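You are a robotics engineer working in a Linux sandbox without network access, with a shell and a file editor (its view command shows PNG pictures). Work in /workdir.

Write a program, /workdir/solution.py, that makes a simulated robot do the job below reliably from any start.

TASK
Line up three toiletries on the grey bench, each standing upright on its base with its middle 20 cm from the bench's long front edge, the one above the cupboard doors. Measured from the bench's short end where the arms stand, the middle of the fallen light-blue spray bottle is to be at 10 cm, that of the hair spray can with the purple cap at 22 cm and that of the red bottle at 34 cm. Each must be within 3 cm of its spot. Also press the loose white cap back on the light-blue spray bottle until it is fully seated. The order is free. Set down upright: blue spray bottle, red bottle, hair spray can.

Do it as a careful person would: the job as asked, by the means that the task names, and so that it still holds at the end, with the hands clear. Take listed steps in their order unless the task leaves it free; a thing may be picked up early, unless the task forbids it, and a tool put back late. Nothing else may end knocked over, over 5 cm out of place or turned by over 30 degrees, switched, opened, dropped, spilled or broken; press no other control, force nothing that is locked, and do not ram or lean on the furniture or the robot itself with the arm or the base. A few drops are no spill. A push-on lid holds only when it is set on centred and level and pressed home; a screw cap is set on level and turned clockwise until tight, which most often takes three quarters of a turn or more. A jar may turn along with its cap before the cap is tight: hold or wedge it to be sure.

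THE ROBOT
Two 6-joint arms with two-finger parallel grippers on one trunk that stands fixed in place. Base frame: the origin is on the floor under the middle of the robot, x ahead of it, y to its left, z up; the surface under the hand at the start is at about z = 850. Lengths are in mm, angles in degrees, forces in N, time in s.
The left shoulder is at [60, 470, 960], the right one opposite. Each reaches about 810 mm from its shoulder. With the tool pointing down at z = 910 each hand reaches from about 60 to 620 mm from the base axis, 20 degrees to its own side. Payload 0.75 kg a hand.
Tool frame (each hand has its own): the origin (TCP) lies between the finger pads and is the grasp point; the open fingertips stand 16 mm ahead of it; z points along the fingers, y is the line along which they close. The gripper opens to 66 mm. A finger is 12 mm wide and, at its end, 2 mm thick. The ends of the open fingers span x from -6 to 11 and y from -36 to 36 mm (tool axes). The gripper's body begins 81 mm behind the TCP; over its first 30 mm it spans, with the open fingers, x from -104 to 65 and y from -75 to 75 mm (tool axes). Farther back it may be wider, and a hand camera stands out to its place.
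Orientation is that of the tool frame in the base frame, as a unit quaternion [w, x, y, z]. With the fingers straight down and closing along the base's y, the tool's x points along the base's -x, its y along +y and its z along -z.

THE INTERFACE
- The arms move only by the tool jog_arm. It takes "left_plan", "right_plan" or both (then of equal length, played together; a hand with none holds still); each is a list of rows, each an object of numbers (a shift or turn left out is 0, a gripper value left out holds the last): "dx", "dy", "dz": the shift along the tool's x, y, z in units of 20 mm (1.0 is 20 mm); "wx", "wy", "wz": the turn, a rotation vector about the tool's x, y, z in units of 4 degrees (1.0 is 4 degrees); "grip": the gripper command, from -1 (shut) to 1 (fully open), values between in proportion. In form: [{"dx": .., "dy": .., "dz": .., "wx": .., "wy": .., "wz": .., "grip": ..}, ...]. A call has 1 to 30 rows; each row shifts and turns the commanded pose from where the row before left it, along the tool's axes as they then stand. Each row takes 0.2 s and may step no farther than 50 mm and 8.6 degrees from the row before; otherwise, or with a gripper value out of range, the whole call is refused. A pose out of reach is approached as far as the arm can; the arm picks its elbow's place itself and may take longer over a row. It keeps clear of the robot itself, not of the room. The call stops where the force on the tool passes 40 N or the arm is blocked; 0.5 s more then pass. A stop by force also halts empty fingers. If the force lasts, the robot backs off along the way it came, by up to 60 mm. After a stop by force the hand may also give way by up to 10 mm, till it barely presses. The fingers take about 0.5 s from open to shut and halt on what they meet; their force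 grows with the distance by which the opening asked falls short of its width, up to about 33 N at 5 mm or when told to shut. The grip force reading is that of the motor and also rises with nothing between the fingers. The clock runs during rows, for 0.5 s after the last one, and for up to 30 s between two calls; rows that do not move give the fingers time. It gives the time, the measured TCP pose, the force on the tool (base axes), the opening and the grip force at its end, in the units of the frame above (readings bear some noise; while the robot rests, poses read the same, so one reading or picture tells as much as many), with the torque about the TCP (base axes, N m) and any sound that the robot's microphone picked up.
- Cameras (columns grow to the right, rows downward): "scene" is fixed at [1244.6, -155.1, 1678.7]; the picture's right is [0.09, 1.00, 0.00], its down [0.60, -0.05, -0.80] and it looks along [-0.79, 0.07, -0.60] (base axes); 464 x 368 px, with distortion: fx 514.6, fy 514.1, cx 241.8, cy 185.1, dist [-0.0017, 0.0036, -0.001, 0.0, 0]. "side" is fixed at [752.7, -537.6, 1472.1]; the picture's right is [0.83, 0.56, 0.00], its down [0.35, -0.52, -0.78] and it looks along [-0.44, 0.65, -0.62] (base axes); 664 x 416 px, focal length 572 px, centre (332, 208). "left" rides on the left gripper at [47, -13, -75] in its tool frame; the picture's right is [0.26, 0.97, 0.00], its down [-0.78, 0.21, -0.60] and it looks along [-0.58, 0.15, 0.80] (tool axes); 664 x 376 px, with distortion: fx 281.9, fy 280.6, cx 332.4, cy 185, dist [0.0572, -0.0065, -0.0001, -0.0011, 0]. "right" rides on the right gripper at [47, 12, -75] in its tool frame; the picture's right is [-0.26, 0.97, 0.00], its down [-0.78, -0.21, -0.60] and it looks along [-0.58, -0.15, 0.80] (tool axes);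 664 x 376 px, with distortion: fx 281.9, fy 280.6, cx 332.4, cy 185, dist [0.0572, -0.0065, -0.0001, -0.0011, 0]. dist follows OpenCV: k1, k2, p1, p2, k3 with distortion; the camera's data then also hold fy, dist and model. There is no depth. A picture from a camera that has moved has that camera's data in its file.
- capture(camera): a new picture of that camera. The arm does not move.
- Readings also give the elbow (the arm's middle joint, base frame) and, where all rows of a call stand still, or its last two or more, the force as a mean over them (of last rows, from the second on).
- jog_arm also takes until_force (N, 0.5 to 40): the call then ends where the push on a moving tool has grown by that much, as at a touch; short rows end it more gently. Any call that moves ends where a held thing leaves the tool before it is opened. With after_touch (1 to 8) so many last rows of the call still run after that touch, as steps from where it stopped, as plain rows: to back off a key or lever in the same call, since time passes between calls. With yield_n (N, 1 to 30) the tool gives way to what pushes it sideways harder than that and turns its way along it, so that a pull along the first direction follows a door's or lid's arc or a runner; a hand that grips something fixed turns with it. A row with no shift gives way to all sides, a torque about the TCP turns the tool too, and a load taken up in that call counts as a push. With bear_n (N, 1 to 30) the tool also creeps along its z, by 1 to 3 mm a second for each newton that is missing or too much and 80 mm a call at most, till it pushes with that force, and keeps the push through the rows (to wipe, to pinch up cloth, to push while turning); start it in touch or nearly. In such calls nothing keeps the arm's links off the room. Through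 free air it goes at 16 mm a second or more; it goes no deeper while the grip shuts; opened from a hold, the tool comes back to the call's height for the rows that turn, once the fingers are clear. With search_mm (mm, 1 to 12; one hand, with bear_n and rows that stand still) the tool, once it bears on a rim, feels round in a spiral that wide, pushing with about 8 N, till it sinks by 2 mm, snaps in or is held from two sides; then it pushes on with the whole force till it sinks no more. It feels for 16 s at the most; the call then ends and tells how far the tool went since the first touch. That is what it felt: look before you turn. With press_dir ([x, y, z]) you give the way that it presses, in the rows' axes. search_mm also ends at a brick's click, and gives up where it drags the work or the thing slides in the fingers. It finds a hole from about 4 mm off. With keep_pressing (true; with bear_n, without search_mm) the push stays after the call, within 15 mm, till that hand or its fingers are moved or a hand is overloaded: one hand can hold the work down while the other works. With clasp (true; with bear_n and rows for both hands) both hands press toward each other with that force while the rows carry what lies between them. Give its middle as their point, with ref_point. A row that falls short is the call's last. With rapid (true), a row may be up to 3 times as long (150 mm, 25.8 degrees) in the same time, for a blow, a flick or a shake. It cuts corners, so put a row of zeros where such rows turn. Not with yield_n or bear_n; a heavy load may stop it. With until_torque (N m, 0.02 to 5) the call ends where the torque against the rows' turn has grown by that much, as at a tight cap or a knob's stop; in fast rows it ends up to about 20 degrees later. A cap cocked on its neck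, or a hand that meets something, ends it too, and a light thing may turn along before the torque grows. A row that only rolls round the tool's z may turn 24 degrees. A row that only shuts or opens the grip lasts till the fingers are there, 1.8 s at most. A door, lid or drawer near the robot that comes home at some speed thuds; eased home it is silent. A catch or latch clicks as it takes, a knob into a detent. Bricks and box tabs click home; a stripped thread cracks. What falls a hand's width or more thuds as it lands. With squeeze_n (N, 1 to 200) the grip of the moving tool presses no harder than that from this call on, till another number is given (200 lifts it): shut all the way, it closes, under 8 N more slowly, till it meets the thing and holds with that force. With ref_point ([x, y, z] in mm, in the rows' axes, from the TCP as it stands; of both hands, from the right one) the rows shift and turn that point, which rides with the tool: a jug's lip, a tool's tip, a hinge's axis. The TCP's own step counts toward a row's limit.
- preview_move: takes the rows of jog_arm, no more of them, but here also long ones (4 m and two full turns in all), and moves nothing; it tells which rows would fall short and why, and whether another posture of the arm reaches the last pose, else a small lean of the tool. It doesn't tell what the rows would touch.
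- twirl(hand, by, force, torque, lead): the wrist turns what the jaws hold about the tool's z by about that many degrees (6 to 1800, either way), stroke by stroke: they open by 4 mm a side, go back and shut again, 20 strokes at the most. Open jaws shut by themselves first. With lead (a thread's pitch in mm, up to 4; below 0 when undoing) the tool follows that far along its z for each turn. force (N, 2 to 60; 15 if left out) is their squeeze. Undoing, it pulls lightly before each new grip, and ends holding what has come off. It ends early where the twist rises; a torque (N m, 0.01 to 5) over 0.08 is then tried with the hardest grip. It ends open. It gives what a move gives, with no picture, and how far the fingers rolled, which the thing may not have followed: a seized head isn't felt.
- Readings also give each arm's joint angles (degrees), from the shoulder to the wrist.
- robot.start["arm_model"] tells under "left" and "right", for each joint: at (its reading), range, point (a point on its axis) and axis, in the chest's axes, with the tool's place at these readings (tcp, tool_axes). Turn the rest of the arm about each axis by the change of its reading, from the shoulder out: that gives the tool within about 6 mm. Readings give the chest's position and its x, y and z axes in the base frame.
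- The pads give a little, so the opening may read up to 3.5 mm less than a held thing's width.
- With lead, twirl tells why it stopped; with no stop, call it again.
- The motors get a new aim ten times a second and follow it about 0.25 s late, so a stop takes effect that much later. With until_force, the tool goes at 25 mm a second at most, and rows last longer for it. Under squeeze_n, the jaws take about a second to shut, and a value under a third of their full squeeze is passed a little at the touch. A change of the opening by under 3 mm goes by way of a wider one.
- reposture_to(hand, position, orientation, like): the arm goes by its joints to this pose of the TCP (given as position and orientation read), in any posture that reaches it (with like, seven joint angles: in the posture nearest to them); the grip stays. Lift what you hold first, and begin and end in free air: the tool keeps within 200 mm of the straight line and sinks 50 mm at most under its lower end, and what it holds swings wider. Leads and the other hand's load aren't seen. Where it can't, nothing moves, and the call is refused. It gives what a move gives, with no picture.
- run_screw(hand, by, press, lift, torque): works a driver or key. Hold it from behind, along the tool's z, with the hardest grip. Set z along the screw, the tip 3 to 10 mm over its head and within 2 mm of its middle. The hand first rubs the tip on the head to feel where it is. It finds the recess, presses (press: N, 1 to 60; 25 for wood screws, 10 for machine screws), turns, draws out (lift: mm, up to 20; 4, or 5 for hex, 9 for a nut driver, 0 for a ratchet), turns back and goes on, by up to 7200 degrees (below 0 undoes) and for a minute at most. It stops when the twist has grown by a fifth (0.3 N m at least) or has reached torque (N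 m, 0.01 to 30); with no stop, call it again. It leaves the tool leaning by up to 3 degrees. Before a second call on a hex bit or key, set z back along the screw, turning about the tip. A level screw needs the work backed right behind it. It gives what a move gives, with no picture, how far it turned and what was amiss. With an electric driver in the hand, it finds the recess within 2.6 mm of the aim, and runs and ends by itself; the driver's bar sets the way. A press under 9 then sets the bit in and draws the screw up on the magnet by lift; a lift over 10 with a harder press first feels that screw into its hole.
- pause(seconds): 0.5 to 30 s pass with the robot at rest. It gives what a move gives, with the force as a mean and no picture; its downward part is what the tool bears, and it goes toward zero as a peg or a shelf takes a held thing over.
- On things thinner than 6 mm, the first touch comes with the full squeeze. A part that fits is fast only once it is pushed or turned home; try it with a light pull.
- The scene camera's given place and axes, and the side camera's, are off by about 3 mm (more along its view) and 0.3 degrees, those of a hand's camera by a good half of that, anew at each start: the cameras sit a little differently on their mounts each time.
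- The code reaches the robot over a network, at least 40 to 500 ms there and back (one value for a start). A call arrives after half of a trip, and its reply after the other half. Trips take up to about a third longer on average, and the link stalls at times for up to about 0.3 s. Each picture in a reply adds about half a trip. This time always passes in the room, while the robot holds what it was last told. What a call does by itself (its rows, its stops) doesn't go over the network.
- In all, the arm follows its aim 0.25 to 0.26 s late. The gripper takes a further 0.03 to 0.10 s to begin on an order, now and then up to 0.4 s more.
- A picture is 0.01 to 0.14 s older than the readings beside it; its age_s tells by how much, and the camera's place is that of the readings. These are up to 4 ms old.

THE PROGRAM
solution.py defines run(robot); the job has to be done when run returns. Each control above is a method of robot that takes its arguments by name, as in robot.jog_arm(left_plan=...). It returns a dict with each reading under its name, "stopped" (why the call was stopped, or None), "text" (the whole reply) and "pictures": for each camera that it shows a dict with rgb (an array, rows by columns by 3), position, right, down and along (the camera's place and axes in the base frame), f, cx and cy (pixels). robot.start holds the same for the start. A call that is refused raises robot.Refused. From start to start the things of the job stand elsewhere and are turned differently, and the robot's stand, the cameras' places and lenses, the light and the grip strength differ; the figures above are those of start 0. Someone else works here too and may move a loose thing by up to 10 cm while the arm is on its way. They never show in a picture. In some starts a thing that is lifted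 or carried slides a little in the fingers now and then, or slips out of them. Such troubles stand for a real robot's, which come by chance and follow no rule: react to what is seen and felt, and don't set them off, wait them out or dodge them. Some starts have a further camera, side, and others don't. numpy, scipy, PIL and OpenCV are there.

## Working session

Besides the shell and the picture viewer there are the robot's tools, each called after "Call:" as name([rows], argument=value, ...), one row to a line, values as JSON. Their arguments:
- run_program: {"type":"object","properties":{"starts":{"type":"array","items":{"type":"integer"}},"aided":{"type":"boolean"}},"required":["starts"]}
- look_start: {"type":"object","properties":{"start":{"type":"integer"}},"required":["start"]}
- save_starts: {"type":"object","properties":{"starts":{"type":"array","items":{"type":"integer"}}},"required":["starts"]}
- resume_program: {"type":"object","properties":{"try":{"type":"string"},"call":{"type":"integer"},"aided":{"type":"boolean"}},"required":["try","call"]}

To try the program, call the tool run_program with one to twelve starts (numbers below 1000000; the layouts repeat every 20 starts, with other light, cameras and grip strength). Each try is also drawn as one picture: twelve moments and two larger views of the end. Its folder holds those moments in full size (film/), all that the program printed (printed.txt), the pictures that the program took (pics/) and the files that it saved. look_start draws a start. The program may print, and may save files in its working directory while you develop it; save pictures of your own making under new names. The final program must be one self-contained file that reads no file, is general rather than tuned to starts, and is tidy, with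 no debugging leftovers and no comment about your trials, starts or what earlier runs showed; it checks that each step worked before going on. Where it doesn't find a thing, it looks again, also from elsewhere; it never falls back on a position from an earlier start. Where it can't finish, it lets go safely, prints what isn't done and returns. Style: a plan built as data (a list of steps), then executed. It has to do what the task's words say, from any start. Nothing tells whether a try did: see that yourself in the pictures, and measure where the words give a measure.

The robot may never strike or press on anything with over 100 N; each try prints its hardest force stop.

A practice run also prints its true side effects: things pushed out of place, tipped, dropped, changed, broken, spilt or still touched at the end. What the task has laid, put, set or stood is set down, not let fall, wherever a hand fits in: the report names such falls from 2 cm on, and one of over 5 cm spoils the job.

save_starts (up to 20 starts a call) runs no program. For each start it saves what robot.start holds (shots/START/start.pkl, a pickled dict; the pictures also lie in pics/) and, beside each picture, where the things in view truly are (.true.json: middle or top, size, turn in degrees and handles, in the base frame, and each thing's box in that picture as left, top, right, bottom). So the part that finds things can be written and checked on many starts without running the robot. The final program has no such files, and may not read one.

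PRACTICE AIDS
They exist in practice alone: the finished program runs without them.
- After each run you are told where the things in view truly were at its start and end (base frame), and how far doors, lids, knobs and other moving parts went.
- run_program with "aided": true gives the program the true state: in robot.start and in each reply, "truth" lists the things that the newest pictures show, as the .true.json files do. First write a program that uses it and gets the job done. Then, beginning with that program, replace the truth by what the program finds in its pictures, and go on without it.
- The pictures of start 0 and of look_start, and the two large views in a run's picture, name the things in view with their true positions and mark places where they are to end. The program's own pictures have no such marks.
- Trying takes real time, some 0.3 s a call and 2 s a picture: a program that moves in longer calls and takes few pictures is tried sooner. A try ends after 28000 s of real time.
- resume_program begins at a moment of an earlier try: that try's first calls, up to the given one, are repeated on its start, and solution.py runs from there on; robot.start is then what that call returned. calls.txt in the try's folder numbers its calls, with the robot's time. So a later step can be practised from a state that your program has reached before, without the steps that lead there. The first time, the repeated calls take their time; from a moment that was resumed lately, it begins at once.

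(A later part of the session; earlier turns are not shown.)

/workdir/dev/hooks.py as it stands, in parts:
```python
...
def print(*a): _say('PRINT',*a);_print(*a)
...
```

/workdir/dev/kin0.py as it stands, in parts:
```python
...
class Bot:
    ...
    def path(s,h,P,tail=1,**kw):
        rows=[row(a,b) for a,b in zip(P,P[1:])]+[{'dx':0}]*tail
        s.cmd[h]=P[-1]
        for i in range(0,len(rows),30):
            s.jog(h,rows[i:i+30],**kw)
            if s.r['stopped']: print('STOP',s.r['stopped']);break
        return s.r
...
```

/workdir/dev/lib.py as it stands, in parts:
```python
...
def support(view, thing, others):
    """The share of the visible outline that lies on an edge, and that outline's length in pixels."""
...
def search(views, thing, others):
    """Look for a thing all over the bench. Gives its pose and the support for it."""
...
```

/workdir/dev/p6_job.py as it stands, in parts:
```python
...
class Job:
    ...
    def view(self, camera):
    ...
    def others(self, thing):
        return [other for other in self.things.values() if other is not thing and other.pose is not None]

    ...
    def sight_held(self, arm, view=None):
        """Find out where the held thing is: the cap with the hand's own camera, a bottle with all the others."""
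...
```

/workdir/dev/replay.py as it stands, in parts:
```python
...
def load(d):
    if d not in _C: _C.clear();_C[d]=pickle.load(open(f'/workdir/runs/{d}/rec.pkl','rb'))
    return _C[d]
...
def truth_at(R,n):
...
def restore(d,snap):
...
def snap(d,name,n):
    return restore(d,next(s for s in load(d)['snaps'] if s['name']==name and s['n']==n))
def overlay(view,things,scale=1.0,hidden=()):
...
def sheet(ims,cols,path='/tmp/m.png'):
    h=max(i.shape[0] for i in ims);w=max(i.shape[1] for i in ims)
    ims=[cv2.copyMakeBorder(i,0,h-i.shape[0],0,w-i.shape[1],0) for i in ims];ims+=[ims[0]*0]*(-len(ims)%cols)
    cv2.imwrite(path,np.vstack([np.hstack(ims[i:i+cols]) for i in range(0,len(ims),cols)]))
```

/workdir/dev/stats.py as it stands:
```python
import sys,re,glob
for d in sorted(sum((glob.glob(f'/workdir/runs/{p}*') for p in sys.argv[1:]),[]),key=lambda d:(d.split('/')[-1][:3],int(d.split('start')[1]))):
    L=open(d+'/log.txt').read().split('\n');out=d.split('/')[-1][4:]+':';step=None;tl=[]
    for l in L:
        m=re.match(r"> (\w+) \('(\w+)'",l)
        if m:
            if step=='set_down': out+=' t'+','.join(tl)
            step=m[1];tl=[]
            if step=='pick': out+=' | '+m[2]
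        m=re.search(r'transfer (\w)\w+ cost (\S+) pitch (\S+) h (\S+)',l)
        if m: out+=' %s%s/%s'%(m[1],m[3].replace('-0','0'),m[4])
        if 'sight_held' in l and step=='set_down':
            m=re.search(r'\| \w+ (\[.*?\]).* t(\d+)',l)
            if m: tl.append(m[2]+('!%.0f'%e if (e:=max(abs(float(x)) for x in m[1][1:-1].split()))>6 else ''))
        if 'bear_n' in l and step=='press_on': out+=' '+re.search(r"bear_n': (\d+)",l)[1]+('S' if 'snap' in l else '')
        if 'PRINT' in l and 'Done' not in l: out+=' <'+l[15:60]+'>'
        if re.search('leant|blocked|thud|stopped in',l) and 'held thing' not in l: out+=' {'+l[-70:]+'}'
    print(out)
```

Call:
run_program(starts=[40,41,42,43,44,45,46,47,48,49], aided=true)

```text
start 40: the program ran to its end; ended at 282 s after 160 calls; force stops 0; side effects: none; picture: runs/011_start40/film.png
truly, at the start (base frame, mm): face mist bottle middle [421.0, -120.0, 872.0], turned 90.0 degrees; bench front top [1050.0, -48.0, 850.0], turned 90.0 degrees; hair oil bottle middle [464.0, 33.0, 932.0], turned -176.0 degrees; hair spray can middle [303.0, -13.0, 927.0], turned 37.0 degrees; lid middle [303.0, -13.0, 994.0], turned 37.0 degrees; hair oil flip lid middle [464.0, 33.0, 1020.0], turned to -0.0 degrees (shut 0.0, open 150.0); spray cap middle [380.0, -200.0, 874.0], turned 90.0 degrees; bottle cap middle [362.0, -242.0, 865.0], turned 166.0 degrees; hair gel bottle middle [349.0, -294.0, 864.0], turned 166.0 degrees; spray bottle trigger middle [371.0, -454.0, 1075.0], turned to -0.0 degrees (shut 0.0, open 20.0); spray bottle middle [335.0, -460.0, 985.0], turned -170.0 degrees; face mist spray button middle [514.0, -120.0, 872.0], slid to -0.0 (shut 0.0, open 5.0); rinsing beaker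 middle [500.0, -490.0, 900.0], turned 90.0 degrees; hand cream bottle middle [627.0, -332.0, 864.0], turned -122.0 degrees; toothbrush middle [417.0, -593.0, 1218.0], turned 34.0 degrees; toothbrush mug middle [395.0, -605.0, 1170.0], turned -170.0 degrees
truly, at the end (base frame, mm): face mist bottle middle [373.0, -117.0, 931.0], turned 100.0 degrees; hair oil bottle middle [612.0, -118.0, 932.0], turned -167.0 degrees; hair spray can middle [494.0, -119.0, 927.0], turned 58.0 degrees; face mist spray button middle [373.0, -117.0, 1024.0], slid to -0.0 (shut 0.0, open 5.0); spray cap middle [373.0, -117.0, 1017.0], turned 164.0 degrees; spray bottle trigger middle [371.0, -454.0, 1075.0], turned to -0.0 degrees (shut 0.0, open 20.0); lid middle [494.0, -119.0, 994.0], turned 58.0 degrees; bottle cap middle [362.0, -242.0, 865.0], turned 166.0 degrees; hair gel bottle middle [349.0, -294.0, 864.0], turned 166.0 degrees; spray bottle middle [335.0, -460.0, 985.0], turned -170.0 degrees; hair oil flip lid middle [612.0, -118.0, 1020.0], turned to -0.0 degrees (shut 0.0, open 150.0); toothbrush middle [417.0, -593.0, 1218.0], turned 34.0 degrees; toothbrush mug middle [395.0, -605.0, 1170.0], turned -170.0 degrees; toothbrush middle [374.0, -619.0, 1218.0], turned -146.0 degrees; rinsing beaker middle [500.0, -490.0, 900.0], turned 90.0 degrees; lid middle [640.0, -480.0, 1051.0], turned -175.0 degrees
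truly, parts that move: hair oil flip lid turns from 0 (shut) to 150 (open) degrees: -0 at the start, -0 to -0 on the way, -0 at the end; spray bottle trigger turns from 0 (shut) to 20 (open) degrees: -0 at the start, -0 to -0 on the way, -0 at the end; face mist spray button slides from 0 (shut) to 5 (open) mm: -0 at the start, -0 to -0 on the way, -0 at the end; right bench cupboard door turns from 0 (shut) to 108 (open) degrees: 0 at the start, 0 to 0 on the way, 0 at the end
Done.

start 41: the program ran to its end; ended at 535 s after 347 calls; force stops 0; side effects: none; picture: runs/011_start41/film.png
truly, at the start (base frame, mm): face mist bottle middle [421.0, -120.0, 872.0], turned 90.0 degrees; bench front top [1050.0, -48.0, 850.0], turned 90.0 degrees; hair oil bottle middle [525.0, 28.0, 932.0], turned 96.0 degrees; hair spray can middle [338.0, -32.0, 927.0], turned 53.0 degrees; lid middle [338.0, -32.0, 994.0], turned 53.0 degrees; hair oil flip lid middle [525.0, 28.0, 1020.0], turned to -0.0 degrees (shut 0.0, open 150.0); spray bottle trigger middle [371.0, -454.0, 1075.0], turned to -0.0 degrees (shut 0.0, open 20.0); spray cap middle [380.0, -200.0, 874.0], turned 90.0 degrees; bottle cap middle [362.0, -242.0, 865.0], turned 166.0 degrees; hair gel bottle middle [349.0, -294.0, 864.0], turned 166.0 degrees; spray bottle middle [335.0, -460.0, 985.0], turned -170.0 degrees; face mist spray button middle [514.0, -120.0, 872.0], slid to -0.0 (shut 0.0, open 5.0); toothbrush middle [417.0, -593.0, 1218.0], turned 34.0 degrees; toothbrush mug middle [395.0, -605.0, 1170.0], turned -170.0 degrees; toothbrush middle [374.0, -619.0, 1218.0], turned -146.0 degrees; rinsing beaker middle [500.0, -490.0, 900.0], turned 90.0 degrees
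truly, at the end (base frame, mm): face mist bottle middle [369.0, -119.0, 931.0], turned 127.0 degrees; hair oil bottle middle [611.0, -121.0, 932.0], turned 15.0 degrees; hair spray can middle [493.0, -121.0, 927.0], turned 70.0 degrees; face mist spray button middle [369.0, -119.0, 1024.0], slid to -0.0 (shut 0.0, open 5.0); spray cap middle [369.0, -119.0, 1017.0], turned 138.0 degrees; spray bottle trigger middle [371.0, -454.0, 1075.0], turned to -0.0 degrees (shut 0.0, open 20.0); lid middle [493.0, -121.0, 994.0], turned 70.0 degrees; bottle cap middle [362.0, -242.0, 865.0], turned 166.0 degrees; hair gel bottle middle [349.0, -294.0, 864.0], turned 166.0 degrees; spray bottle middle [335.0, -460.0, 985.0], turned -170.0 degrees; hair oil flip lid middle [611.0, -121.0, 1020.0], turned to -0.0 degrees (shut 0.0, open 150.0); toothbrush middle [417.0, -593.0, 1218.0], turned 34.0 degrees; toothbrush mug middle [395.0, -605.0, 1170.0], turned -170.0 degrees; toothbrush middle [374.0, -619.0, 1218.0], turned -146.0 degrees; rinsing beaker middle [500.0, -490.0, 900.0], turned 90.0 degrees; lid middle [640.0, -480.0, 1051.0], turned -175.0 degrees
truly, parts that move: hair oil flip lid turns from 0 (shut) to 150 (open) degrees: -0 at the start, -0 to -0 on the way, -0 at the end; spray bottle trigger turns from 0 (shut) to 20 (open) degrees: -0 at the start, -0 to -0 on the way, -0 at the end; face mist spray button slides from 0 (shut) to 5 (open) mm: -0 at the start, -0 to -0 on the way, -0 at the end
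Setback: the blue spray bottle has been moved
Setback: the blue spray bottle has been moved
Setback: the blue spray bottle has been moved
Setback: the blue spray bottle has slid in the fingers
Setback: the blue spray bottle has slid in the fingers
Setback: the red bottle has slid in the fingers
Setback: the red bottle has slid in the fingers
Done.

start 42: the program ran to its end; ended at 332 s after 222 calls; force stops 0; side effects: none; picture: runs/011_start42/film.png
truly, at the start (base frame, mm): face mist bottle middle [421.0, -120.0, 872.0], turned 90.0 degrees; bench front top [1050.0, -48.0, 850.0], turned 90.0 degrees; hair oil bottle middle [487.0, -8.0, 932.0], turned 40.0 degrees; hair spray can middle [340.0, -29.0, 927.0], turned -101.0 degrees; lid middle [340.0, -29.0, 994.0], turned -101.0 degrees; spray cap middle [380.0, -200.0, 874.0], turned 90.0 degrees; bottle cap middle [362.0, -242.0, 865.0], turned 166.0 degrees; hair gel bottle middle [349.0, -294.0, 864.0], turned 166.0 degrees; spray bottle trigger middle [371.0, -453.0, 1075.0], turned to -0.0 degrees (shut 0.0, open 20.0); hair oil flip lid middle [487.0, -8.0, 1020.0], turned to -0.0 degrees (shut 0.0, open 150.0); face mist spray button middle [514.0, -120.0, 872.0], slid to -0.0 (shut 0.0, open 5.0); spray bottle middle [335.0, -460.0, 985.0], turned -170.0 degrees; hand cream bottle middle [627.0, -332.0, 864.0], turned -122.0 degrees; rinsing beaker middle [500.0, -490.0, 900.0], turned 90.0 degrees; lid middle [640.0, -480.0, 1051.0], turned -175.0 degrees; bottle cap middle [675.0, -362.0, 865.0], turned -122.0 degrees
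truly, at the end (base frame, mm): face mist bottle middle [374.0, -120.0, 931.0], turned 3.0 degrees; hair oil bottle middle [615.0, -124.0, 932.0], turned 16.0 degrees; hair spray can middle [494.0, -124.0, 927.0], turned -81.0 degrees; spray cap middle [374.0, -120.0, 1017.0], turned 137.0 degrees; spray bottle trigger middle [371.0, -453.0, 1075.0], turned to -0.0 degrees (shut 0.0, open 20.0); lid middle [494.0, -124.0, 994.0], turned -81.0 degrees; bottle cap middle [362.0, -242.0, 865.0], turned 166.0 degrees; hair gel bottle middle [349.0, -294.0, 864.0], turned 166.0 degrees; spray bottle middle [335.0, -460.0, 985.0], turned -170.0 degrees; hair oil flip lid middle [615.0, -125.0, 1020.0], turned to -0.0 degrees (shut 0.0, open 150.0); toothbrush mug middle [395.0, -605.0, 1170.0], turned -170.0 degrees; rinsing beaker middle [500.0, -490.0, 900.0], turned 90.0 degrees; lid middle [640.0, -480.0, 1051.0], turned -175.0 degrees; hand cream bottle middle [627.0, -332.0, 864.0], turned -122.0 degrees
truly, parts that move: spray bottle trigger turns from 0 (shut) to 20 (open) degrees: -0 at the start, -0 to -0 on the way, -0 at the end; hair oil flip lid turns from 0 (shut) to 150 (open) degrees: -0 at the start, -0 to 0.1 on the way, -0 at the end; face mist spray button slides from 0 (shut) to 5 (open) mm: -0 at the start, -0 to -0 on the way, -0 at the end
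Setback: the red bottle has slid in the fingers
Setback: the red bottle has slid in the fingers
Setback: the blue spray bottle has been moved
Done.

start 43: the program ran to its end; ended at 228 s after 152 calls; force stops 0; side effects: none; picture: runs/011_start43/film.png
truly, at the start (base frame, mm): face mist bottle middle [421.0, -120.0, 872.0], turned 90.0 degrees; bench front top [1050.0, -48.0, 850.0], turned 90.0 degrees; hair oil bottle middle [566.0, -30.0, 932.0], turned -174.0 degrees; hair spray can middle [364.0, 44.0, 927.0], turned -121.0 degrees; lid middle [364.0, 44.0, 994.0], turned -121.0 degrees; spray cap middle [380.0, -200.0, 874.0], turned 90.0 degrees; spray bottle trigger middle [371.0, -453.0, 1075.0], turned to -0.0 degrees (shut 0.0, open 20.0); bottle cap middle [362.0, -242.0, 865.0], turned 166.0 degrees; hair gel bottle middle [349.0, -294.0, 864.0], turned 166.0 degrees; hair oil flip lid middle [566.0, -29.0, 1020.0], turned to -0.0 degrees (shut 0.0, open 150.0); spray bottle middle [335.0, -460.0, 985.0], turned -170.0 degrees; face mist spray button middle [514.0, -120.0, 872.0], slid to -0.0 (shut 0.0, open 5.0); toothbrush middle [417.0, -593.0, 1218.0], turned 34.0 degrees; toothbrush mug middle [395.0, -605.0, 1170.0], turned -170.0 degrees; rinsing beaker middle [500.0, -490.0, 900.0], turned 90.0 degrees; toothbrush middle [375.0, -619.0, 1218.0], turned -146.0 degrees
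truly, at the end (base frame, mm): face mist bottle middle [373.0, -119.0, 931.0], turned 86.0 degrees; hair oil bottle middle [612.0, -122.0, 932.0], turned -178.0 degrees; hair spray can middle [491.0, -123.0, 927.0], turned -94.0 degrees; face mist spray button middle [373.0, -119.0, 1024.0], slid to -0.0 (shut 0.0, open 5.0); spray cap middle [373.0, -119.0, 1017.0], turned 111.0 degrees; spray bottle trigger middle [371.0, -453.0, 1075.0], turned to -0.0 degrees (shut 0.0, open 20.0); lid middle [491.0, -123.0, 994.0], turned -94.0 degrees; bottle cap middle [362.0, -242.0, 865.0], turned 166.0 degrees; hair gel bottle middle [349.0, -294.0, 864.0], turned 166.0 degrees; spray bottle middle [335.0, -460.0, 985.0], turned -170.0 degrees; hair oil flip lid middle [612.0, -122.0, 1020.0], turned to -0.0 degrees (shut 0.0, open 150.0); toothbrush middle [417.0, -593.0, 1218.0], turned 34.0 degrees; toothbrush mug middle [395.0, -605.0, 1170.0], turned -170.0 degrees; toothbrush middle [375.0, -619.0, 1218.0], turned -146.0 degrees; rinsing beaker middle [500.0, -490.0, 900.0], turned 90.0 degrees; lid middle [640.0, -480.0, 1051.0], turned -175.0 degrees
truly, parts that move: spray bottle trigger turns from 0 (shut) to 20 (open) degrees: -0 at the start, -0 to -0 on the way, -0 at the end; hair oil flip lid turns from 0 (shut) to 150 (open) degrees: -0 at the start, -0 to -0 on the way, -0 at the end; face mist spray button slides from 0 (shut) to 5 (open) mm: -0 at the start, -0 to -0 on the way, -0 at the end
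Setback: the red bottle has slid in the fingers
Done.

start 44: the program ran to its end; ended at 299 s after 194 calls; force stops 0; side effects: none; picture: runs/011_start44/film.png
truly, at the start (base frame, mm): face mist bottle middle [421.0, -70.0, 872.0], turned 90.0 degrees; bench front top [1050.0, 2.0, 850.0], turned 90.0 degrees; hair oil bottle middle [559.0, 84.0, 932.0], turned 85.0 degrees; hair spray can middle [338.0, 4.0, 927.0], turned 154.0 degrees; lid middle [338.0, 4.0, 994.0], turned 154.0 degrees; spray cap middle [380.0, -150.0, 874.0], turned 90.0 degrees; spray bottle trigger middle [371.0, -403.0, 1075.0], turned to -0.0 degrees (shut 0.0, open 20.0); bottle cap middle [362.0, -192.0, 865.0], turned 166.0 degrees; hair gel bottle middle [349.0, -244.0, 864.0], turned 166.0 degrees; hair oil flip lid middle [559.0, 84.0, 1020.0], turned to -0.0 degrees (shut 0.0, open 150.0); spray bottle middle [335.0, -410.0, 985.0], turned -170.0 degrees; face mist spray button middle [514.0, -70.0, 872.0], slid to -0.0 (shut 0.0, open 5.0); rinsing beaker middle [500.0, -440.0, 900.0], turned 90.0 degrees; toothbrush mug middle [395.0, -555.0, 1170.0], turned -170.0 degrees; toothbrush middle [417.0, -543.0, 1218.0], turned 34.0 degrees; hand cream bottle middle [627.0, -282.0, 864.0], turned -122.0 degrees
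truly, at the end (base frame, mm): face mist bottle middle [373.0, -61.0, 931.0], turned 79.0 degrees; hair oil bottle middle [616.0, -63.0, 932.0], turned 124.0 degrees; hair spray can middle [489.0, -64.0, 927.0], turned -172.0 degrees; spray bottle trigger middle [371.0, -403.0, 1075.0], turned to -0.0 degrees (shut 0.0, open 20.0); face mist spray button middle [373.0, -61.0, 1024.0], slid to -0.0 (shut 0.0, open 5.0); spray cap middle [373.0, -61.0, 1017.0], turned 94.0 degrees; spray bottle middle [335.0, -410.0, 985.0], turned -170.0 degrees; hair gel bottle middle [349.0, -244.0, 864.0], turned 166.0 degrees; lid middle [489.0, -64.0, 994.0], turned -172.0 degrees; bottle cap middle [362.0, -192.0, 865.0], turned 166.0 degrees; toothbrush middle [417.0, -543.0, 1218.0], turned 34.0 degrees; toothbrush mug middle [395.0, -555.0, 1170.0], turned -170.0 degrees; toothbrush middle [375.0, -569.0, 1218.0], turned -146.0 degrees; hair oil flip lid middle [616.0, -63.0, 1020.0], turned to -0.0 degrees (shut 0.0, open 150.0); rinsing beaker middle [500.0, -440.0, 900.0], turned 90.0 degrees; lid middle [640.0, -430.0, 1051.0], turned -175.0 degrees
truly, parts that move: spray bottle trigger turns from 0 (shut) to 20 (open) degrees: -0 at the start, -0 to -0 on the way, -0 at the end; hair oil flip lid turns from 0 (shut) to 150 (open) degrees: -0 at the start, -0 to -0 on the way, -0 at the end; face mist spray button slides from 0 (shut) to 5 (open) mm: -0 at the start, -0 to -0 on the way, -0 at the end
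Setback: the hair spray can has slid in the fingers
Done.

start 45: the program ran to its end; ended at 387 s after 234 calls; force stops 0; side effects: none; picture: runs/011_start45/film.png
truly, at the start (base frame, mm): face mist bottle middle [471.0, -70.0, 872.0], turned 90.0 degrees; bench front top [1100.0, 2.0, 850.0], turned 90.0 degrees; hair oil bottle middle [520.0, 66.0, 932.0], turned -93.0 degrees; hair spray can middle [381.0, 90.0, 927.0], turned -106.0 degrees; lid middle [381.0, 90.0, 994.0], turned -106.0 degrees; spray cap middle [430.0, -150.0, 874.0], turned 90.0 degrees; bottle cap middle [412.0, -192.0, 865.0], turned 166.0 degrees; hair gel bottle middle [399.0, -244.0, 864.0], turned 166.0 degrees; spray bottle trigger middle [421.0, -403.0, 1075.0], turned to -0.0 degrees (shut 0.0, open 20.0); spray bottle middle [385.0, -410.0, 985.0], turned -170.0 degrees; hair oil flip lid middle [520.0, 66.0, 1020.0], turned to -0.0 degrees (shut 0.0, open 150.0); face mist spray button middle [564.0, -70.0, 872.0], slid to -0.0 (shut 0.0, open 5.0); rinsing beaker middle [550.0, -440.0, 900.0], turned 90.0 degrees; hand cream bottle middle [677.0, -282.0, 864.0], turned -122.0 degrees; toothbrush mug middle [445.0, -555.0, 1170.0], turned -170.0 degrees; toothbrush middle [467.0, -543.0, 1218.0], turned 34.0 degrees
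truly, at the end (base frame, mm): face mist bottle middle [423.0, -70.0, 931.0], turned 116.0 degrees; bench front top [1100.0, 2.0, 850.0], turned 90.0 degrees; hair oil bottle middle [668.0, -70.0, 932.0], turned -167.0 degrees; hair spray can middle [542.0, -69.0, 927.0], turned -79.0 degrees; spray bottle trigger middle [421.0, -403.0, 1075.0], turned to -0.0 degrees (shut 0.0, open 20.0); face mist spray button middle [423.0, -70.0, 1024.0], slid to -0.0 (shut 0.0, open 5.0); spray cap middle [423.0, -70.0, 1017.0], turned 144.0 degrees; spray bottle middle [385.0, -410.0, 985.0], turned -170.0 degrees; hair gel bottle middle [399.0, -244.0, 864.0], turned 166.0 degrees; bottle cap middle [412.0, -192.0, 865.0], turned 166.0 degrees; lid middle [542.0, -69.0, 994.0], turned -79.0 degrees; toothbrush middle [467.0, -543.0, 1218.0], turned 34.0 degrees; toothbrush mug middle [445.0, -555.0, 1170.0], turned -170.0 degrees; toothbrush middle [425.0, -569.0, 1218.0], turned -146.0 degrees; rinsing beaker middle [550.0, -440.0, 900.0], turned 90.0 degrees; hair oil flip lid middle [668.0, -69.0, 1020.0], turned to -0.0 degrees (shut 0.0, open 150.0)
truly, parts that move: spray bottle trigger turns from 0 (shut) to 20 (open) degrees: -0 at the start, -0 to -0 on the way, -0 at the end; hair oil flip lid turns from 0 (shut) to 150 (open) degrees: -0 at the start, -0 to -0 on the way, -0 at the end; face mist spray button slides from 0 (shut) to 5 (open) mm: -0 at the start, -0 to -0 on the way, -0 at the end
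Setback: the red bottle has slid in the fingers
Setback: the hair spray can has slid in the fingers
Setback: the hair spray can has slid in the fingers
Done.

start 46: the program ran to its end; ended at 313 s after 167 calls; force stops 0; side effects: none; picture: runs/011_start46/film.png
truly, at the start (base frame, mm): face mist bottle middle [471.0, -70.0, 872.0], turned 90.0 degrees; bench front top [1100.0, 2.0, 850.0], turned 90.0 degrees; hair oil bottle middle [519.0, 7.0, 932.0], turned 173.0 degrees; hair spray can middle [409.0, 8.0, 927.0], turned 180.0 degrees; lid middle [409.0, 8.0, 994.0], turned 180.0 degrees; hair oil flip lid middle [519.0, 7.0, 1020.0], turned to -0.0 degrees (shut 0.0, open 150.0); spray cap middle [430.0, -150.0, 874.0], turned 90.0 degrees; bottle cap middle [412.0, -192.0, 865.0], turned 166.0 degrees; hair gel bottle middle [399.0, -244.0, 864.0], turned 166.0 degrees; spray bottle trigger middle [421.0, -404.0, 1075.0], turned to -0.0 degrees (shut 0.0, open 20.0); spray bottle middle [385.0, -410.0, 985.0], turned -170.0 degrees; face mist spray button middle [564.0, -70.0, 872.0], slid to -0.0 (shut 0.0, open 5.0); rinsing beaker middle [550.0, -440.0, 900.0], turned 90.0 degrees; toothbrush mug middle [445.0, -555.0, 1170.0], turned -170.0 degrees; hand cream bottle middle [677.0, -282.0, 864.0], turned -122.0 degrees
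truly, at the end (base frame, mm): face mist bottle middle [422.0, -69.0, 931.0], turned 112.0 degrees; hair oil bottle middle [669.0, -68.0, 932.0], turned 104.0 degrees; hair spray can middle [542.0, -72.0, 927.0], turned -161.0 degrees; spray bottle trigger middle [421.0, -404.0, 1075.0], turned to -0.0 degrees (shut 0.0, open 20.0); face mist spray button middle [422.0, -69.0, 1024.0], slid to -0.0 (shut 0.0, open 5.0); spray cap middle [422.0, -69.0, 1017.0], turned 72.0 degrees; spray bottle middle [385.0, -410.0, 985.0], turned -170.0 degrees; hair gel bottle middle [399.0, -244.0, 864.0], turned 166.0 degrees; bottle cap middle [412.0, -192.0, 865.0], turned 166.0 degrees; lid middle [542.0, -72.0, 994.0], turned -161.0 degrees; toothbrush mug middle [445.0, -555.0, 1170.0], turned -170.0 degrees; rinsing beaker middle [550.0, -440.0, 900.0], turned 90.0 degrees; hair oil flip lid middle [669.0, -68.0, 1020.0], turned to -0.0 degrees (shut 0.0, open 150.0); sponge middle [400.0, -550.0, 866.0]
truly, parts that move: hair oil flip lid turns from 0 (shut) to 150 (open) degrees: -0 at the start, -0 to -0 on the way, -0 at the end; spray bottle trigger turns from 0 (shut) to 20 (open) degrees: -0 at the start, -0 to -0 on the way, -0 at the end; face mist spray button slides from 0 (shut) to 5 (open) mm: -0 at the start, -0 to -0 on the way, -0 at the end
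Done.

start 47: the program ran to its end; ended at 209 s after 132 calls; force stops 0; side effects: none; picture: runs/011_start47/film.png
truly, at the start (base frame, mm): face mist bottle middle [421.0, -120.0, 872.0], turned 90.0 degrees; bench front top [1050.0, -48.0, 850.0], turned 90.0 degrees; hair oil bottle middle [606.0, 20.0, 932.0], turned 28.0 degrees; hair spray can middle [367.0, 47.0, 927.0], turned -58.0 degrees; lid middle [367.0, 47.0, 994.0], turned -58.0 degrees; spray cap middle [380.0, -200.0, 874.0], turned 90.0 degrees; bottle cap middle [362.0, -242.0, 865.0], turned 166.0 degrees; hair gel bottle middle [349.0, -294.0, 864.0], turned 166.0 degrees; spray bottle middle [335.0, -460.0, 985.0], turned -170.0 degrees; face mist spray button middle [514.0, -120.0, 872.0], slid to -0.0 (shut 0.0, open 5.0); hair oil flip lid middle [606.0, 20.0, 1020.0], turned to -0.0 degrees (shut 0.0, open 150.0); rinsing beaker middle [500.0, -490.0, 900.0], turned 90.0 degrees; hand cream bottle middle [627.0, -332.0, 864.0], turned -122.0 degrees; lid middle [640.0, -480.0, 1051.0], turned -175.0 degrees; toothbrush mug middle [395.0, -605.0, 1170.0], turned -170.0 degrees; toothbrush middle [417.0, -593.0, 1218.0], turned 34.0 degrees
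truly, at the end (base frame, mm): face mist bottle middle [371.0, -119.0, 931.0], turned 88.0 degrees; hair oil bottle middle [615.0, -125.0, 932.0], turned -20.0 degrees; hair spray can middle [492.0, -123.0, 927.0], turned -36.0 degrees; face mist spray button middle [371.0, -119.0, 1024.0], slid to -0.0 (shut 0.0, open 5.0); spray cap middle [371.0, -119.0, 1017.0], turned 140.0 degrees; spray bottle trigger middle [371.0, -454.0, 1075.0], turned to -0.0 degrees (shut 0.0, open 20.0); lid middle [492.0, -123.0, 994.0], turned -36.0 degrees; bottle cap middle [362.0, -242.0, 865.0], turned 166.0 degrees; hair gel bottle middle [349.0, -294.0, 864.0], turned 166.0 degrees; spray bottle middle [335.0, -460.0, 985.0], turned -170.0 degrees; hair oil flip lid middle [615.0, -126.0, 1020.0], turned to -0.0 degrees (shut 0.0, open 150.0); toothbrush middle [417.0, -593.0, 1218.0], turned 34.0 degrees; toothbrush mug middle [395.0, -605.0, 1170.0], turned -170.0 degrees; toothbrush middle [374.0, -619.0, 1218.0], turned -146.0 degrees; rinsing beaker middle [500.0, -490.0, 900.0], turned 90.0 degrees; lid middle [640.0, -480.0, 1051.0], turned -175.0 degrees
truly, parts that move: face mist spray button slides from 0 (shut) to 5 (open) mm: -0 at the start, -0 to -0 on the way, -0 at the end; hair oil flip lid turns from 0 (shut) to 150 (open) degrees: -0 at the start, -0 to -0 on the way, -0 at the end; spray bottle trigger turns from 0 (shut) to 20 (open) degrees: -0 at the start, -0 to -0 on the way, -0 at the end
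Done.

start 48: the program ran to its end; ended at 245 s after 155 calls; force stops 0; side effects: none; picture: runs/011_start48/film.png
truly, at the start (base frame, mm): face mist bottle middle [421.0, -70.0, 872.0], turned 90.0 degrees; bench front top [1050.0, 2.0, 850.0], turned 90.0 degrees; hair oil bottle middle [602.0, 50.0, 932.0], turned 53.0 degrees; hair spray can middle [376.0, 0.0, 927.0], turned 72.0 degrees; lid middle [376.0, 0.0, 994.0], turned 72.0 degrees; spray bottle trigger middle [371.0, -404.0, 1075.0], turned to -0.0 degrees (shut 0.0, open 20.0); spray bottle middle [335.0, -410.0, 985.0], turned -170.0 degrees; hair gel bottle middle [349.0, -244.0, 864.0], turned 166.0 degrees; bottle cap middle [362.0, -192.0, 865.0], turned 166.0 degrees; spray cap middle [380.0, -150.0, 874.0], turned 90.0 degrees; face mist spray button middle [514.0, -70.0, 872.0], slid to -0.0 (shut 0.0, open 5.0); rinsing beaker middle [500.0, -440.0, 900.0], turned 90.0 degrees; hair oil flip lid middle [602.0, 50.0, 1020.0], turned to -0.0 degrees (shut 0.0, open 150.0); toothbrush mug middle [395.0, -555.0, 1170.0], turned -170.0 degrees; toothbrush middle [417.0, -543.0, 1218.0], turned 34.0 degrees; toothbrush middle [374.0, -569.0, 1218.0], turned -146.0 degrees
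truly, at the end (base frame, mm): face mist bottle middle [370.0, -66.0, 931.0], turned 78.0 degrees; hair oil bottle middle [612.0, -68.0, 932.0], turned 3.0 degrees; hair spray can middle [497.0, -69.0, 927.0], turned 125.0 degrees; spray bottle trigger middle [371.0, -404.0, 1075.0], turned to -0.0 degrees (shut 0.0, open 20.0); face mist spray button middle [370.0, -66.0, 1024.0], slid to -0.0 (shut 0.0, open 5.0); spray cap middle [370.0, -66.0, 1017.0], turned 125.0 degrees; spray bottle middle [335.0, -410.0, 985.0], turned -170.0 degrees; hair gel bottle middle [349.0, -244.0, 864.0], turned 166.0 degrees; lid middle [497.0, -69.0, 994.0], turned 125.0 degrees; bottle cap middle [362.0, -192.0, 865.0], turned 166.0 degrees; toothbrush middle [417.0, -543.0, 1218.0], turned 34.0 degrees; toothbrush mug middle [395.0, -555.0, 1170.0], turned -170.0 degrees; toothbrush middle [374.0, -569.0, 1218.0], turned -146.0 degrees; hair oil flip lid middle [612.0, -68.0, 1020.0], turned to -0.0 degrees (shut 0.0, open 150.0); rinsing beaker middle [500.0, -440.0, 900.0], turned 90.0 degrees; lid middle [640.0, -430.0, 1051.0], turned -175.0 degrees
truly, parts that move: spray bottle trigger turns from 0 (shut) to 20 (open) degrees: -0 at the start, -0 to -0 on the way, -0 at the end; face mist spray button slides from 0 (shut) to 5 (open) mm: -0 at the start, -0 to -0 on the way, -0 at the end; hair oil flip lid turns from 0 (shut) to 150 (open) degrees: -0 at the start, -0 to -0 on the way, -0 at the end; right bench cupboard door turns from 0 (shut) to 108 (open) degrees: 0 at the start, 0 to 0 on the way, 0 at the end
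Done.

start 49: the program ran to its end; ended at 316 s after 160 calls; force stops 0; side effects: none; picture: runs/011_start49/film.png
truly, at the start (base frame, mm): face mist bottle middle [471.0, -70.0, 872.0], turned 90.0 degrees; bench front top [1100.0, 2.0, 850.0], turned 90.0 degrees; hair oil bottle middle [618.0, 70.0, 932.0], turned 126.0 degrees; hair spray can middle [421.0, 1.0, 927.0], turned 85.0 degrees; lid middle [421.0, 1.0, 994.0], turned 85.0 degrees; spray cap middle [430.0, -150.0, 874.0], turned 90.0 degrees; bottle cap middle [412.0, -192.0, 865.0], turned 166.0 degrees; hair gel bottle middle [399.0, -244.0, 864.0], turned 166.0 degrees; spray bottle trigger middle [421.0, -404.0, 1075.0], turned to -0.0 degrees (shut 0.0, open 20.0); spray bottle middle [385.0, -410.0, 985.0], turned -170.0 degrees; hair oil flip lid middle [618.0, 70.0, 1020.0], turned to -0.0 degrees (shut 0.0, open 150.0); face mist spray button middle [564.0, -70.0, 872.0], slid to -0.0 (shut 0.0, open 5.0); rinsing beaker middle [550.0, -440.0, 900.0], turned 90.0 degrees; hand cream bottle middle [677.0, -282.0, 864.0], turned -122.0 degrees; toothbrush mug middle [445.0, -555.0, 1170.0], turned -170.0 degrees; toothbrush middle [467.0, -543.0, 1218.0], turned 34.0 degrees
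truly, at the end (base frame, mm): face mist bottle middle [421.0, -58.0, 931.0], turned 127.0 degrees; bench front top [1100.0, 2.0, 850.0], turned 90.0 degrees; hair oil bottle middle [660.0, -58.0, 932.0], turned -171.0 degrees; hair spray can middle [543.0, -65.0, 927.0], turned 95.0 degrees; spray bottle trigger middle [421.0, -404.0, 1075.0], turned to -0.0 degrees (shut 0.0, open 20.0); face mist spray button middle [421.0, -58.0, 1024.0], slid to -0.0 (shut 0.0, open 5.0); spray cap middle [421.0, -58.0, 1017.0], turned 104.0 degrees; spray bottle middle [385.0, -410.0, 985.0], turned -170.0 degrees; hair gel bottle middle [399.0, -244.0, 864.0], turned 166.0 degrees; bottle cap middle [412.0, -192.0, 865.0], turned 166.0 degrees; lid middle [543.0, -65.0, 994.0], turned 95.0 degrees; toothbrush mug middle [445.0, -555.0, 1170.0], turned -170.0 degrees; toothbrush middle [467.0, -543.0, 1218.0], turned 34.0 degrees; toothbrush middle [424.0, -569.0, 1218.0], turned -146.0 degrees; rinsing beaker middle [550.0, -440.0, 900.0], turned 90.0 degrees; hair oil flip lid middle [660.0, -57.0, 1020.0], turned to -0.0 degrees (shut 0.0, open 150.0)
truly, parts that move: spray bottle trigger turns from 0 (shut) to 20 (open) degrees: -0 at the start, -0 to -0 on the way, -0 at the end; hair oil flip lid turns from 0 (shut) to 150 (open) degrees: -0 at the start, -0 to -0 on the way, -0 at the end; face mist spray button slides from 0 (shut) to 5 (open) mm: -0 at the start, -0 to -0 on the way, -0 at the end
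Done.
```

```bash
cd /workdir; python dev/stats.py 011; grep -n -E "^>|PRINT|find_things|check_undist|glance" runs/011_start41/log.txt | cut -c1-250 | head -60; python - <<'E'
import sys;sys.path.insert(0,'dev')
from replay import *
R=load('011_start41');last=None
for n in range(0,len(R['log']),1):
    if R['log'][n][0]!='capture': continue
    T=truth_at(R,n+1)['spray']
    if last is None or np.linalg.norm(T['c']-last)>8: print(n+1,T['c'],T['axis']);last=T['c']
    if n>140:break
E
```

```text
start40: | red r50/125 t1 | cap r72/33 t1 | spray r0/94 t3 | cap r72/33 4 12S 3 | can l5/86 t1
start41: | red r35/96 t2 | cap r72/33 t2 | spray r0/94 <the blue spray bottle has been moved> | spray r0/94 <the blue spray bottle has been moved> | spray r0/94 <the blue spray bottle has been moved> | spray r0/94 <the blue spray bottle has slid in the fingers> | spray r0/82 <the blue spray bottle has slid in the fingers> | red r35/96 t1 | spray r0/82 t1 | red r35/125 <the red bottle has slid in the fingers> | red r35/125 <the red bottle has slid in the fingers> | red r35/110 t7,0 | can l5/86 t1 | cap r72/33 4 12S 3
start42: | red r50/125 <the red bottle has slid in the fingers> | cap r72/33 t1 | red r50/125 <the red bottle has slid in the fingers> | red r50/125 t1 | spray r0/94 <the blue spray bottle has been moved> | spray r0/94 t1!7 | cap r72/33 4 12S 3 | can l5/86 t2!7
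start43: | red r35/110 <the red bottle has slid in the fingers> | red r35/110 t1 | spray r0/94 t2 | can l5/86 t1 | cap r72/33 4S 3
start44: | red l10/96 t2 | can l35/86 t1 | spray r0/94 t0 | can l20/86 <the hair spray can has slid in the fingers> | can l20/86 t1 | cap r80/33 4 12S 3
start45: | red r22/110 <the red bottle has slid in the fingers> | red r22/110 t1 | cap r72/33 t3 | spray r0/94 t1 | cap r64/33 4 12S 3 | can l5/86 <the hair spray can has slid in the fingers> | can l5/86 <the hair spray can has slid in the fingers> | can l5/86 t0
start46: | cap r72/33 t2 | red r30/153 t6,5,1 | spray r0/94 t1 | can l5/86 t1 | cap r72/33 4 12S 3
start47: | red r22/110 t2 | spray r0/94 t2 | can l5/86 t0 | cap r56/33 4 12S 3
start48: | can l35/86 t0 | red r22/110 t1 | spray r0/94 t2 | can l20/86 t2 | cap r56/33 4 12S 3
start49: | red l35/96 t1 | red r22/110 t1 | spray r0/108 t1 | can l5/86 t2 | cap r64/33 4 12S 3
1:> clear_hands call 0
2:  glance 0 | red [-5.5 -7.6 -0.5] yaw23 | can [-5.9 -7.7 0. ] | spray [-7.6 -6.9 0.6] ax[57. 0. -0.]/[57. 0. 0.] t90 | cap [-2.2 -6.3 0.5] 
5:  find_things 6 | red [-0.4 -2.6 -0.5] yaw-2 | can [-1.8 -1.2 0.2] | spray [-2.3 -2.1 0.6] ax[57. -0. -0.]/[57. 0. 0.] t90 | cap [-2.4 -1.4 0.2] 
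7:> pick ('red', array([608.5, -120.4, 850. ]), None) call 6
9:  check_undisturbed 7 
20:> set_down ('red', array([608.5, -120.4, 850. ]), None) call 18
27:> check_stands ('red', array([608.5, -120.4, 850. ]), None) call 27
29:  find_things 32 | red [-0.4 -2.2 -0.4] yaw1 | can [-1.8 -0.9 0.1] | spray [-1.8 -1.9 0.6] ax[57. -0. -0.]/[57. 0. 0.] t90 | cap [-1.7 -1.4 0. ] 
31:> pick ('cap', array([469.4, -261.3, 850. ]), None) call 32
33:  check_undisturbed 33 
44:> set_down ('cap', array([469.4, -261.3, 850. ]), None) call 43
51:> check_stands ('cap', array([469.4, -261.3, 850. ]), None) call 51
53:  find_things 55 | red [-0.6 -1.8 -0.4] yaw0 | can [-1.9 -1.2 0.1] | spray [-1.8 -1.7 0.6] ax[57. 0. -0.]/[57. 0. 0.] t90 | cap [-0.9 -1.6 0.3] 
55:> pick ('spray', array([368.5, -122. , 850. ]), None) call 55
57:  check_undisturbed 56 
59:PRINT Setback: the blue spray bottle has been moved
60:> clear_hands call 57
62:  glance 59 | red [-0.4 -2. -0.5] yaw1 | can [-1.7 -1.8 0. ] | spray [-15.2 -0.3 59. ] TILT90 | cap [0.8 -0.4 0.5] 
64:  find_things 64 | red [-0.7 -1.7 -0.4] yaw-0 | can [-1.9 -1.3 0.1] | spray [-1.9 -1.8 0.6] ax[57. 0. -0.]/[57. 0. 0.] t90 | cap [-1. -1.6 0.3] 
66:> pick ('spray', array([368.5, -122. , 850. ]), None) call 64
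68:  check_undisturbed 65 
70:PRINT Setback: the blue spray bottle has been moved
71:> clear_hands call 66
73:  glance 68 | red [0.2 -1.9 -0.5] yaw1 | can [-1.8 -1.7 0. ] | spray [-15.7 -0.2 59. ] TILT90 | cap [0.7 -0.5 0.5] 
75:  find_things 73 | red [-0.7 -1.7 -0.4] yaw0 | can [-1.9 -1.3 0.2] | spray [-1.7 -1.7 0.5] ax[57. 0. -0.]/[57. 0. 0.] t90 | cap [-1. -1.6 0.3] 
77:> pick ('spray', array([368.5, -122. , 850. ]), None) call 73
79:  check_undisturbed 74 
81:PRINT Setback: the blue spray bottle has been moved
82:> clear_hands call 75
84:  glance 77 | red [0.9 -1.9 -0.5] yaw0 | can [-1.7 -1.6 0. ] | spray [-14.2 -0.2 59. ] TILT90 | cap [0.3 -0.5 0.3] 
86:  find_things 82 | red [-0.4 -1.7 -0.4] yaw0 | can [-1.9 -1.2 0.1] | spray [-1.6 -1.7 0.5] ax[57. 0. -0.]/[57. 0. 0.] t90 | cap [-0.8 -1.6 0.1] 
88:> pick ('spray', array([368.5, -122. , 850. ]), None) call 82
90:  check_undisturbed 83 
101:PRINT Setback: the blue spray bottle has slid in the fingers
102:> clear_hands call 98
103:> put_back call 98
108:  glance 104 | red [0.1 -2. -0.5] yaw0 | can [-2.3 -1.2 0. ] | spray [-23.1 1.8 1.2] ax[57. -1. -0.]/[57. -3. 0.] t90 | cap [0.2 -0.6 0.1] 
110:  find_things 109 | red [-0.6 -1.6 -0.4] yaw-0 | can [-2. -1.2 0.2] | spray [-1.6 -1.1 0.6] ax[57. -3. -0.]/[57. -3. 0.] t90 | cap [-1.1 -1.3 0.3] 
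112:> pick ('spray', array([368.5, -122. , 850. ]), None) call 109
114:  check_undisturbed 110 
125:PRINT Setback: the blue spray bottle has slid in the fingers
126:> clear_hands call 122
127:> put_back call 122
132:  glance 128 | red [-3. -2. -0.5] yaw1 | can [-2.2 -1.4 0. ] | spray [-39.2 2.1 1.1] ax[57. -5. -1.]/[57. -4. 0.] t90 | cap [0.3 -0.4 0.3] 
134:  find_things 133 | red [-0.9 -1.3 -0.5] yaw-0 | can [-1.9 -1.5 0.1] | spray [-0.7 -1.1 0.6] ax[57. -4. -0.]/[57. -4. 0.] t90 | cap [-1. -0.8 0.4] 
136:> pick ('red', array([587.8, -20.5, 850. ]), 30) call 133
138:  check_undisturbed 134 
149:> set_down ('red', array([587.8, -20.5, 850. ]), 30) call 146
156:> check_stands ('red', array([587.8, -20.5, 850. ]), 30) call 158
158:  find_things 162 | red [-0.6 -0.8 -0.6] yaw-2 | can [-2. -1.3 0.2] | spray [-1. -0.7 0.7] ax[57. -4. -0.]/[57. -4. 0.] t90 | cap [-1.1 -0.7 0.3] 
160:> pick ('spray', array([368.5, -122. , 850. ]), None) call 162
162:  check_undisturbed 163 
173:> set_down ('spray', array([368.5, -122. , 850. ]), None) call 175
180:> check_stands ('spray', array([368.5, -122. , 850. ]), None) call 188
182:  find_things 193 | red [-0.1 -0.9 -0.6] yaw-1 | can [-1.5 -1.4 0.3] | spray [-1.7 -1.6 -0.2] | cap [-0.3 -1.1 0.4] 
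184:> pick ('red', array([608.5, -120.4, 850. ]), None) call 193
186:  check_undisturbed 194 
197:PRINT Setback: the red bottle has slid in the fingers
198:> clear_hands call 209
199:> put_back call 209
1 [ 421. -120.  872.] [1. 0. 0.]
97 [ 420. -120.  898.] [ 1.  0. -0.]
105 [ 443. -123.  872.] [ 1.  -0.1  0. ]
121 [ 442. -123.  899.] [ 1.  -0.1  0. ]
129 [ 480. -126.  872.] [ 1.  -0.1  0. ]
```

```bash
cd /workdir && export OMP_NUM_THREADS=1; sed -n 96,101p runs/011_start41/log.txt | cut -c1-250; python - <<'E'
import sys;sys.path.insert(0,'dev')
from replay import *
d='011_start41'
R=load(d)
print([(s['name'],s['n']) for s in R['snaps'] if 55<s['n']<100])
job,_=snap(d,'check_undisturbed',56)
v=job.view('scene');ims=[overlay(v,list(job.things.values()),3)[400:1000,400:1100]]
t=job.things['spray'];print(support(v,t,job.others(t)),search([v],t,job.others(t))[1])
s=[s for s in R['snaps'] if s['name']=='sight_held' and 90<s['n']<100][0]
job,a=restore(d,s)
vs=[job.view(c) for c in('scene','left')]
ims+=[overlay(vs[0],list(job.things.values()),3)[400:1000,400:1100],overlay(vs[1],list(job.things.values()),1.2)]
t=job.things['spray'];print([support(v,t,job.others(t)) for v in vs])
job.sight_held(a[0]);print([support(v,t,job.others(t)) for v in vs],a[0].grip_height)
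ims+=[overlay(vs[1],list(job.things.values()),1.2)]
sheet(ims,2)
E
```

```text
    slide 95 +0 miss [-0.5 0.4 0. -0.4 -1.2 -2.5]
  call 95 jog {} pos [429.6 -120.5 875.2] F [5.6 5.1 -1. ] open 43.7 32.9 
    slide 96 +1 miss [-0.4 0.5 0.1 -1.3 -0.8 -5.2]
  sight_held 96 | spray [-23.7 0.1 0.6] ax[57. 3. -1.]/[57. 0. -1.] t91 err [1.4 1.2 2.5 1.9 -0. -3.3] inhand [114.9 -3.7 -1.9] ax [-57.2 3.3 0.3]
  transfer right cost 0.5 pitch -0 h 94
PRINT Setback: the blue spray bottle has slid in the fingers
[('check_undisturbed', 56), ('glance', 59), ('find_things', 64), ('check_undisturbed', 65), ('glance', 68), ('find_things', 73), ('check_undisturbed', 74), ('glance', 77), ('find_things', 82), ('check_undisturbed', 83), ('sight', 84), ('sight', 88), ('sight', 93), ('sight_held', 96)]
(0.3925118468229794, 69.70571307659942) 0.5171676458240136
[(0.07768839274738581, 28.409704677223043), (0.8178519341662459, 90.05555041883484)]
[(0.18646317985409844, 12.595154292099824), (0.8766337593811487, 51.189523531992464)] 114.97366012839545
```

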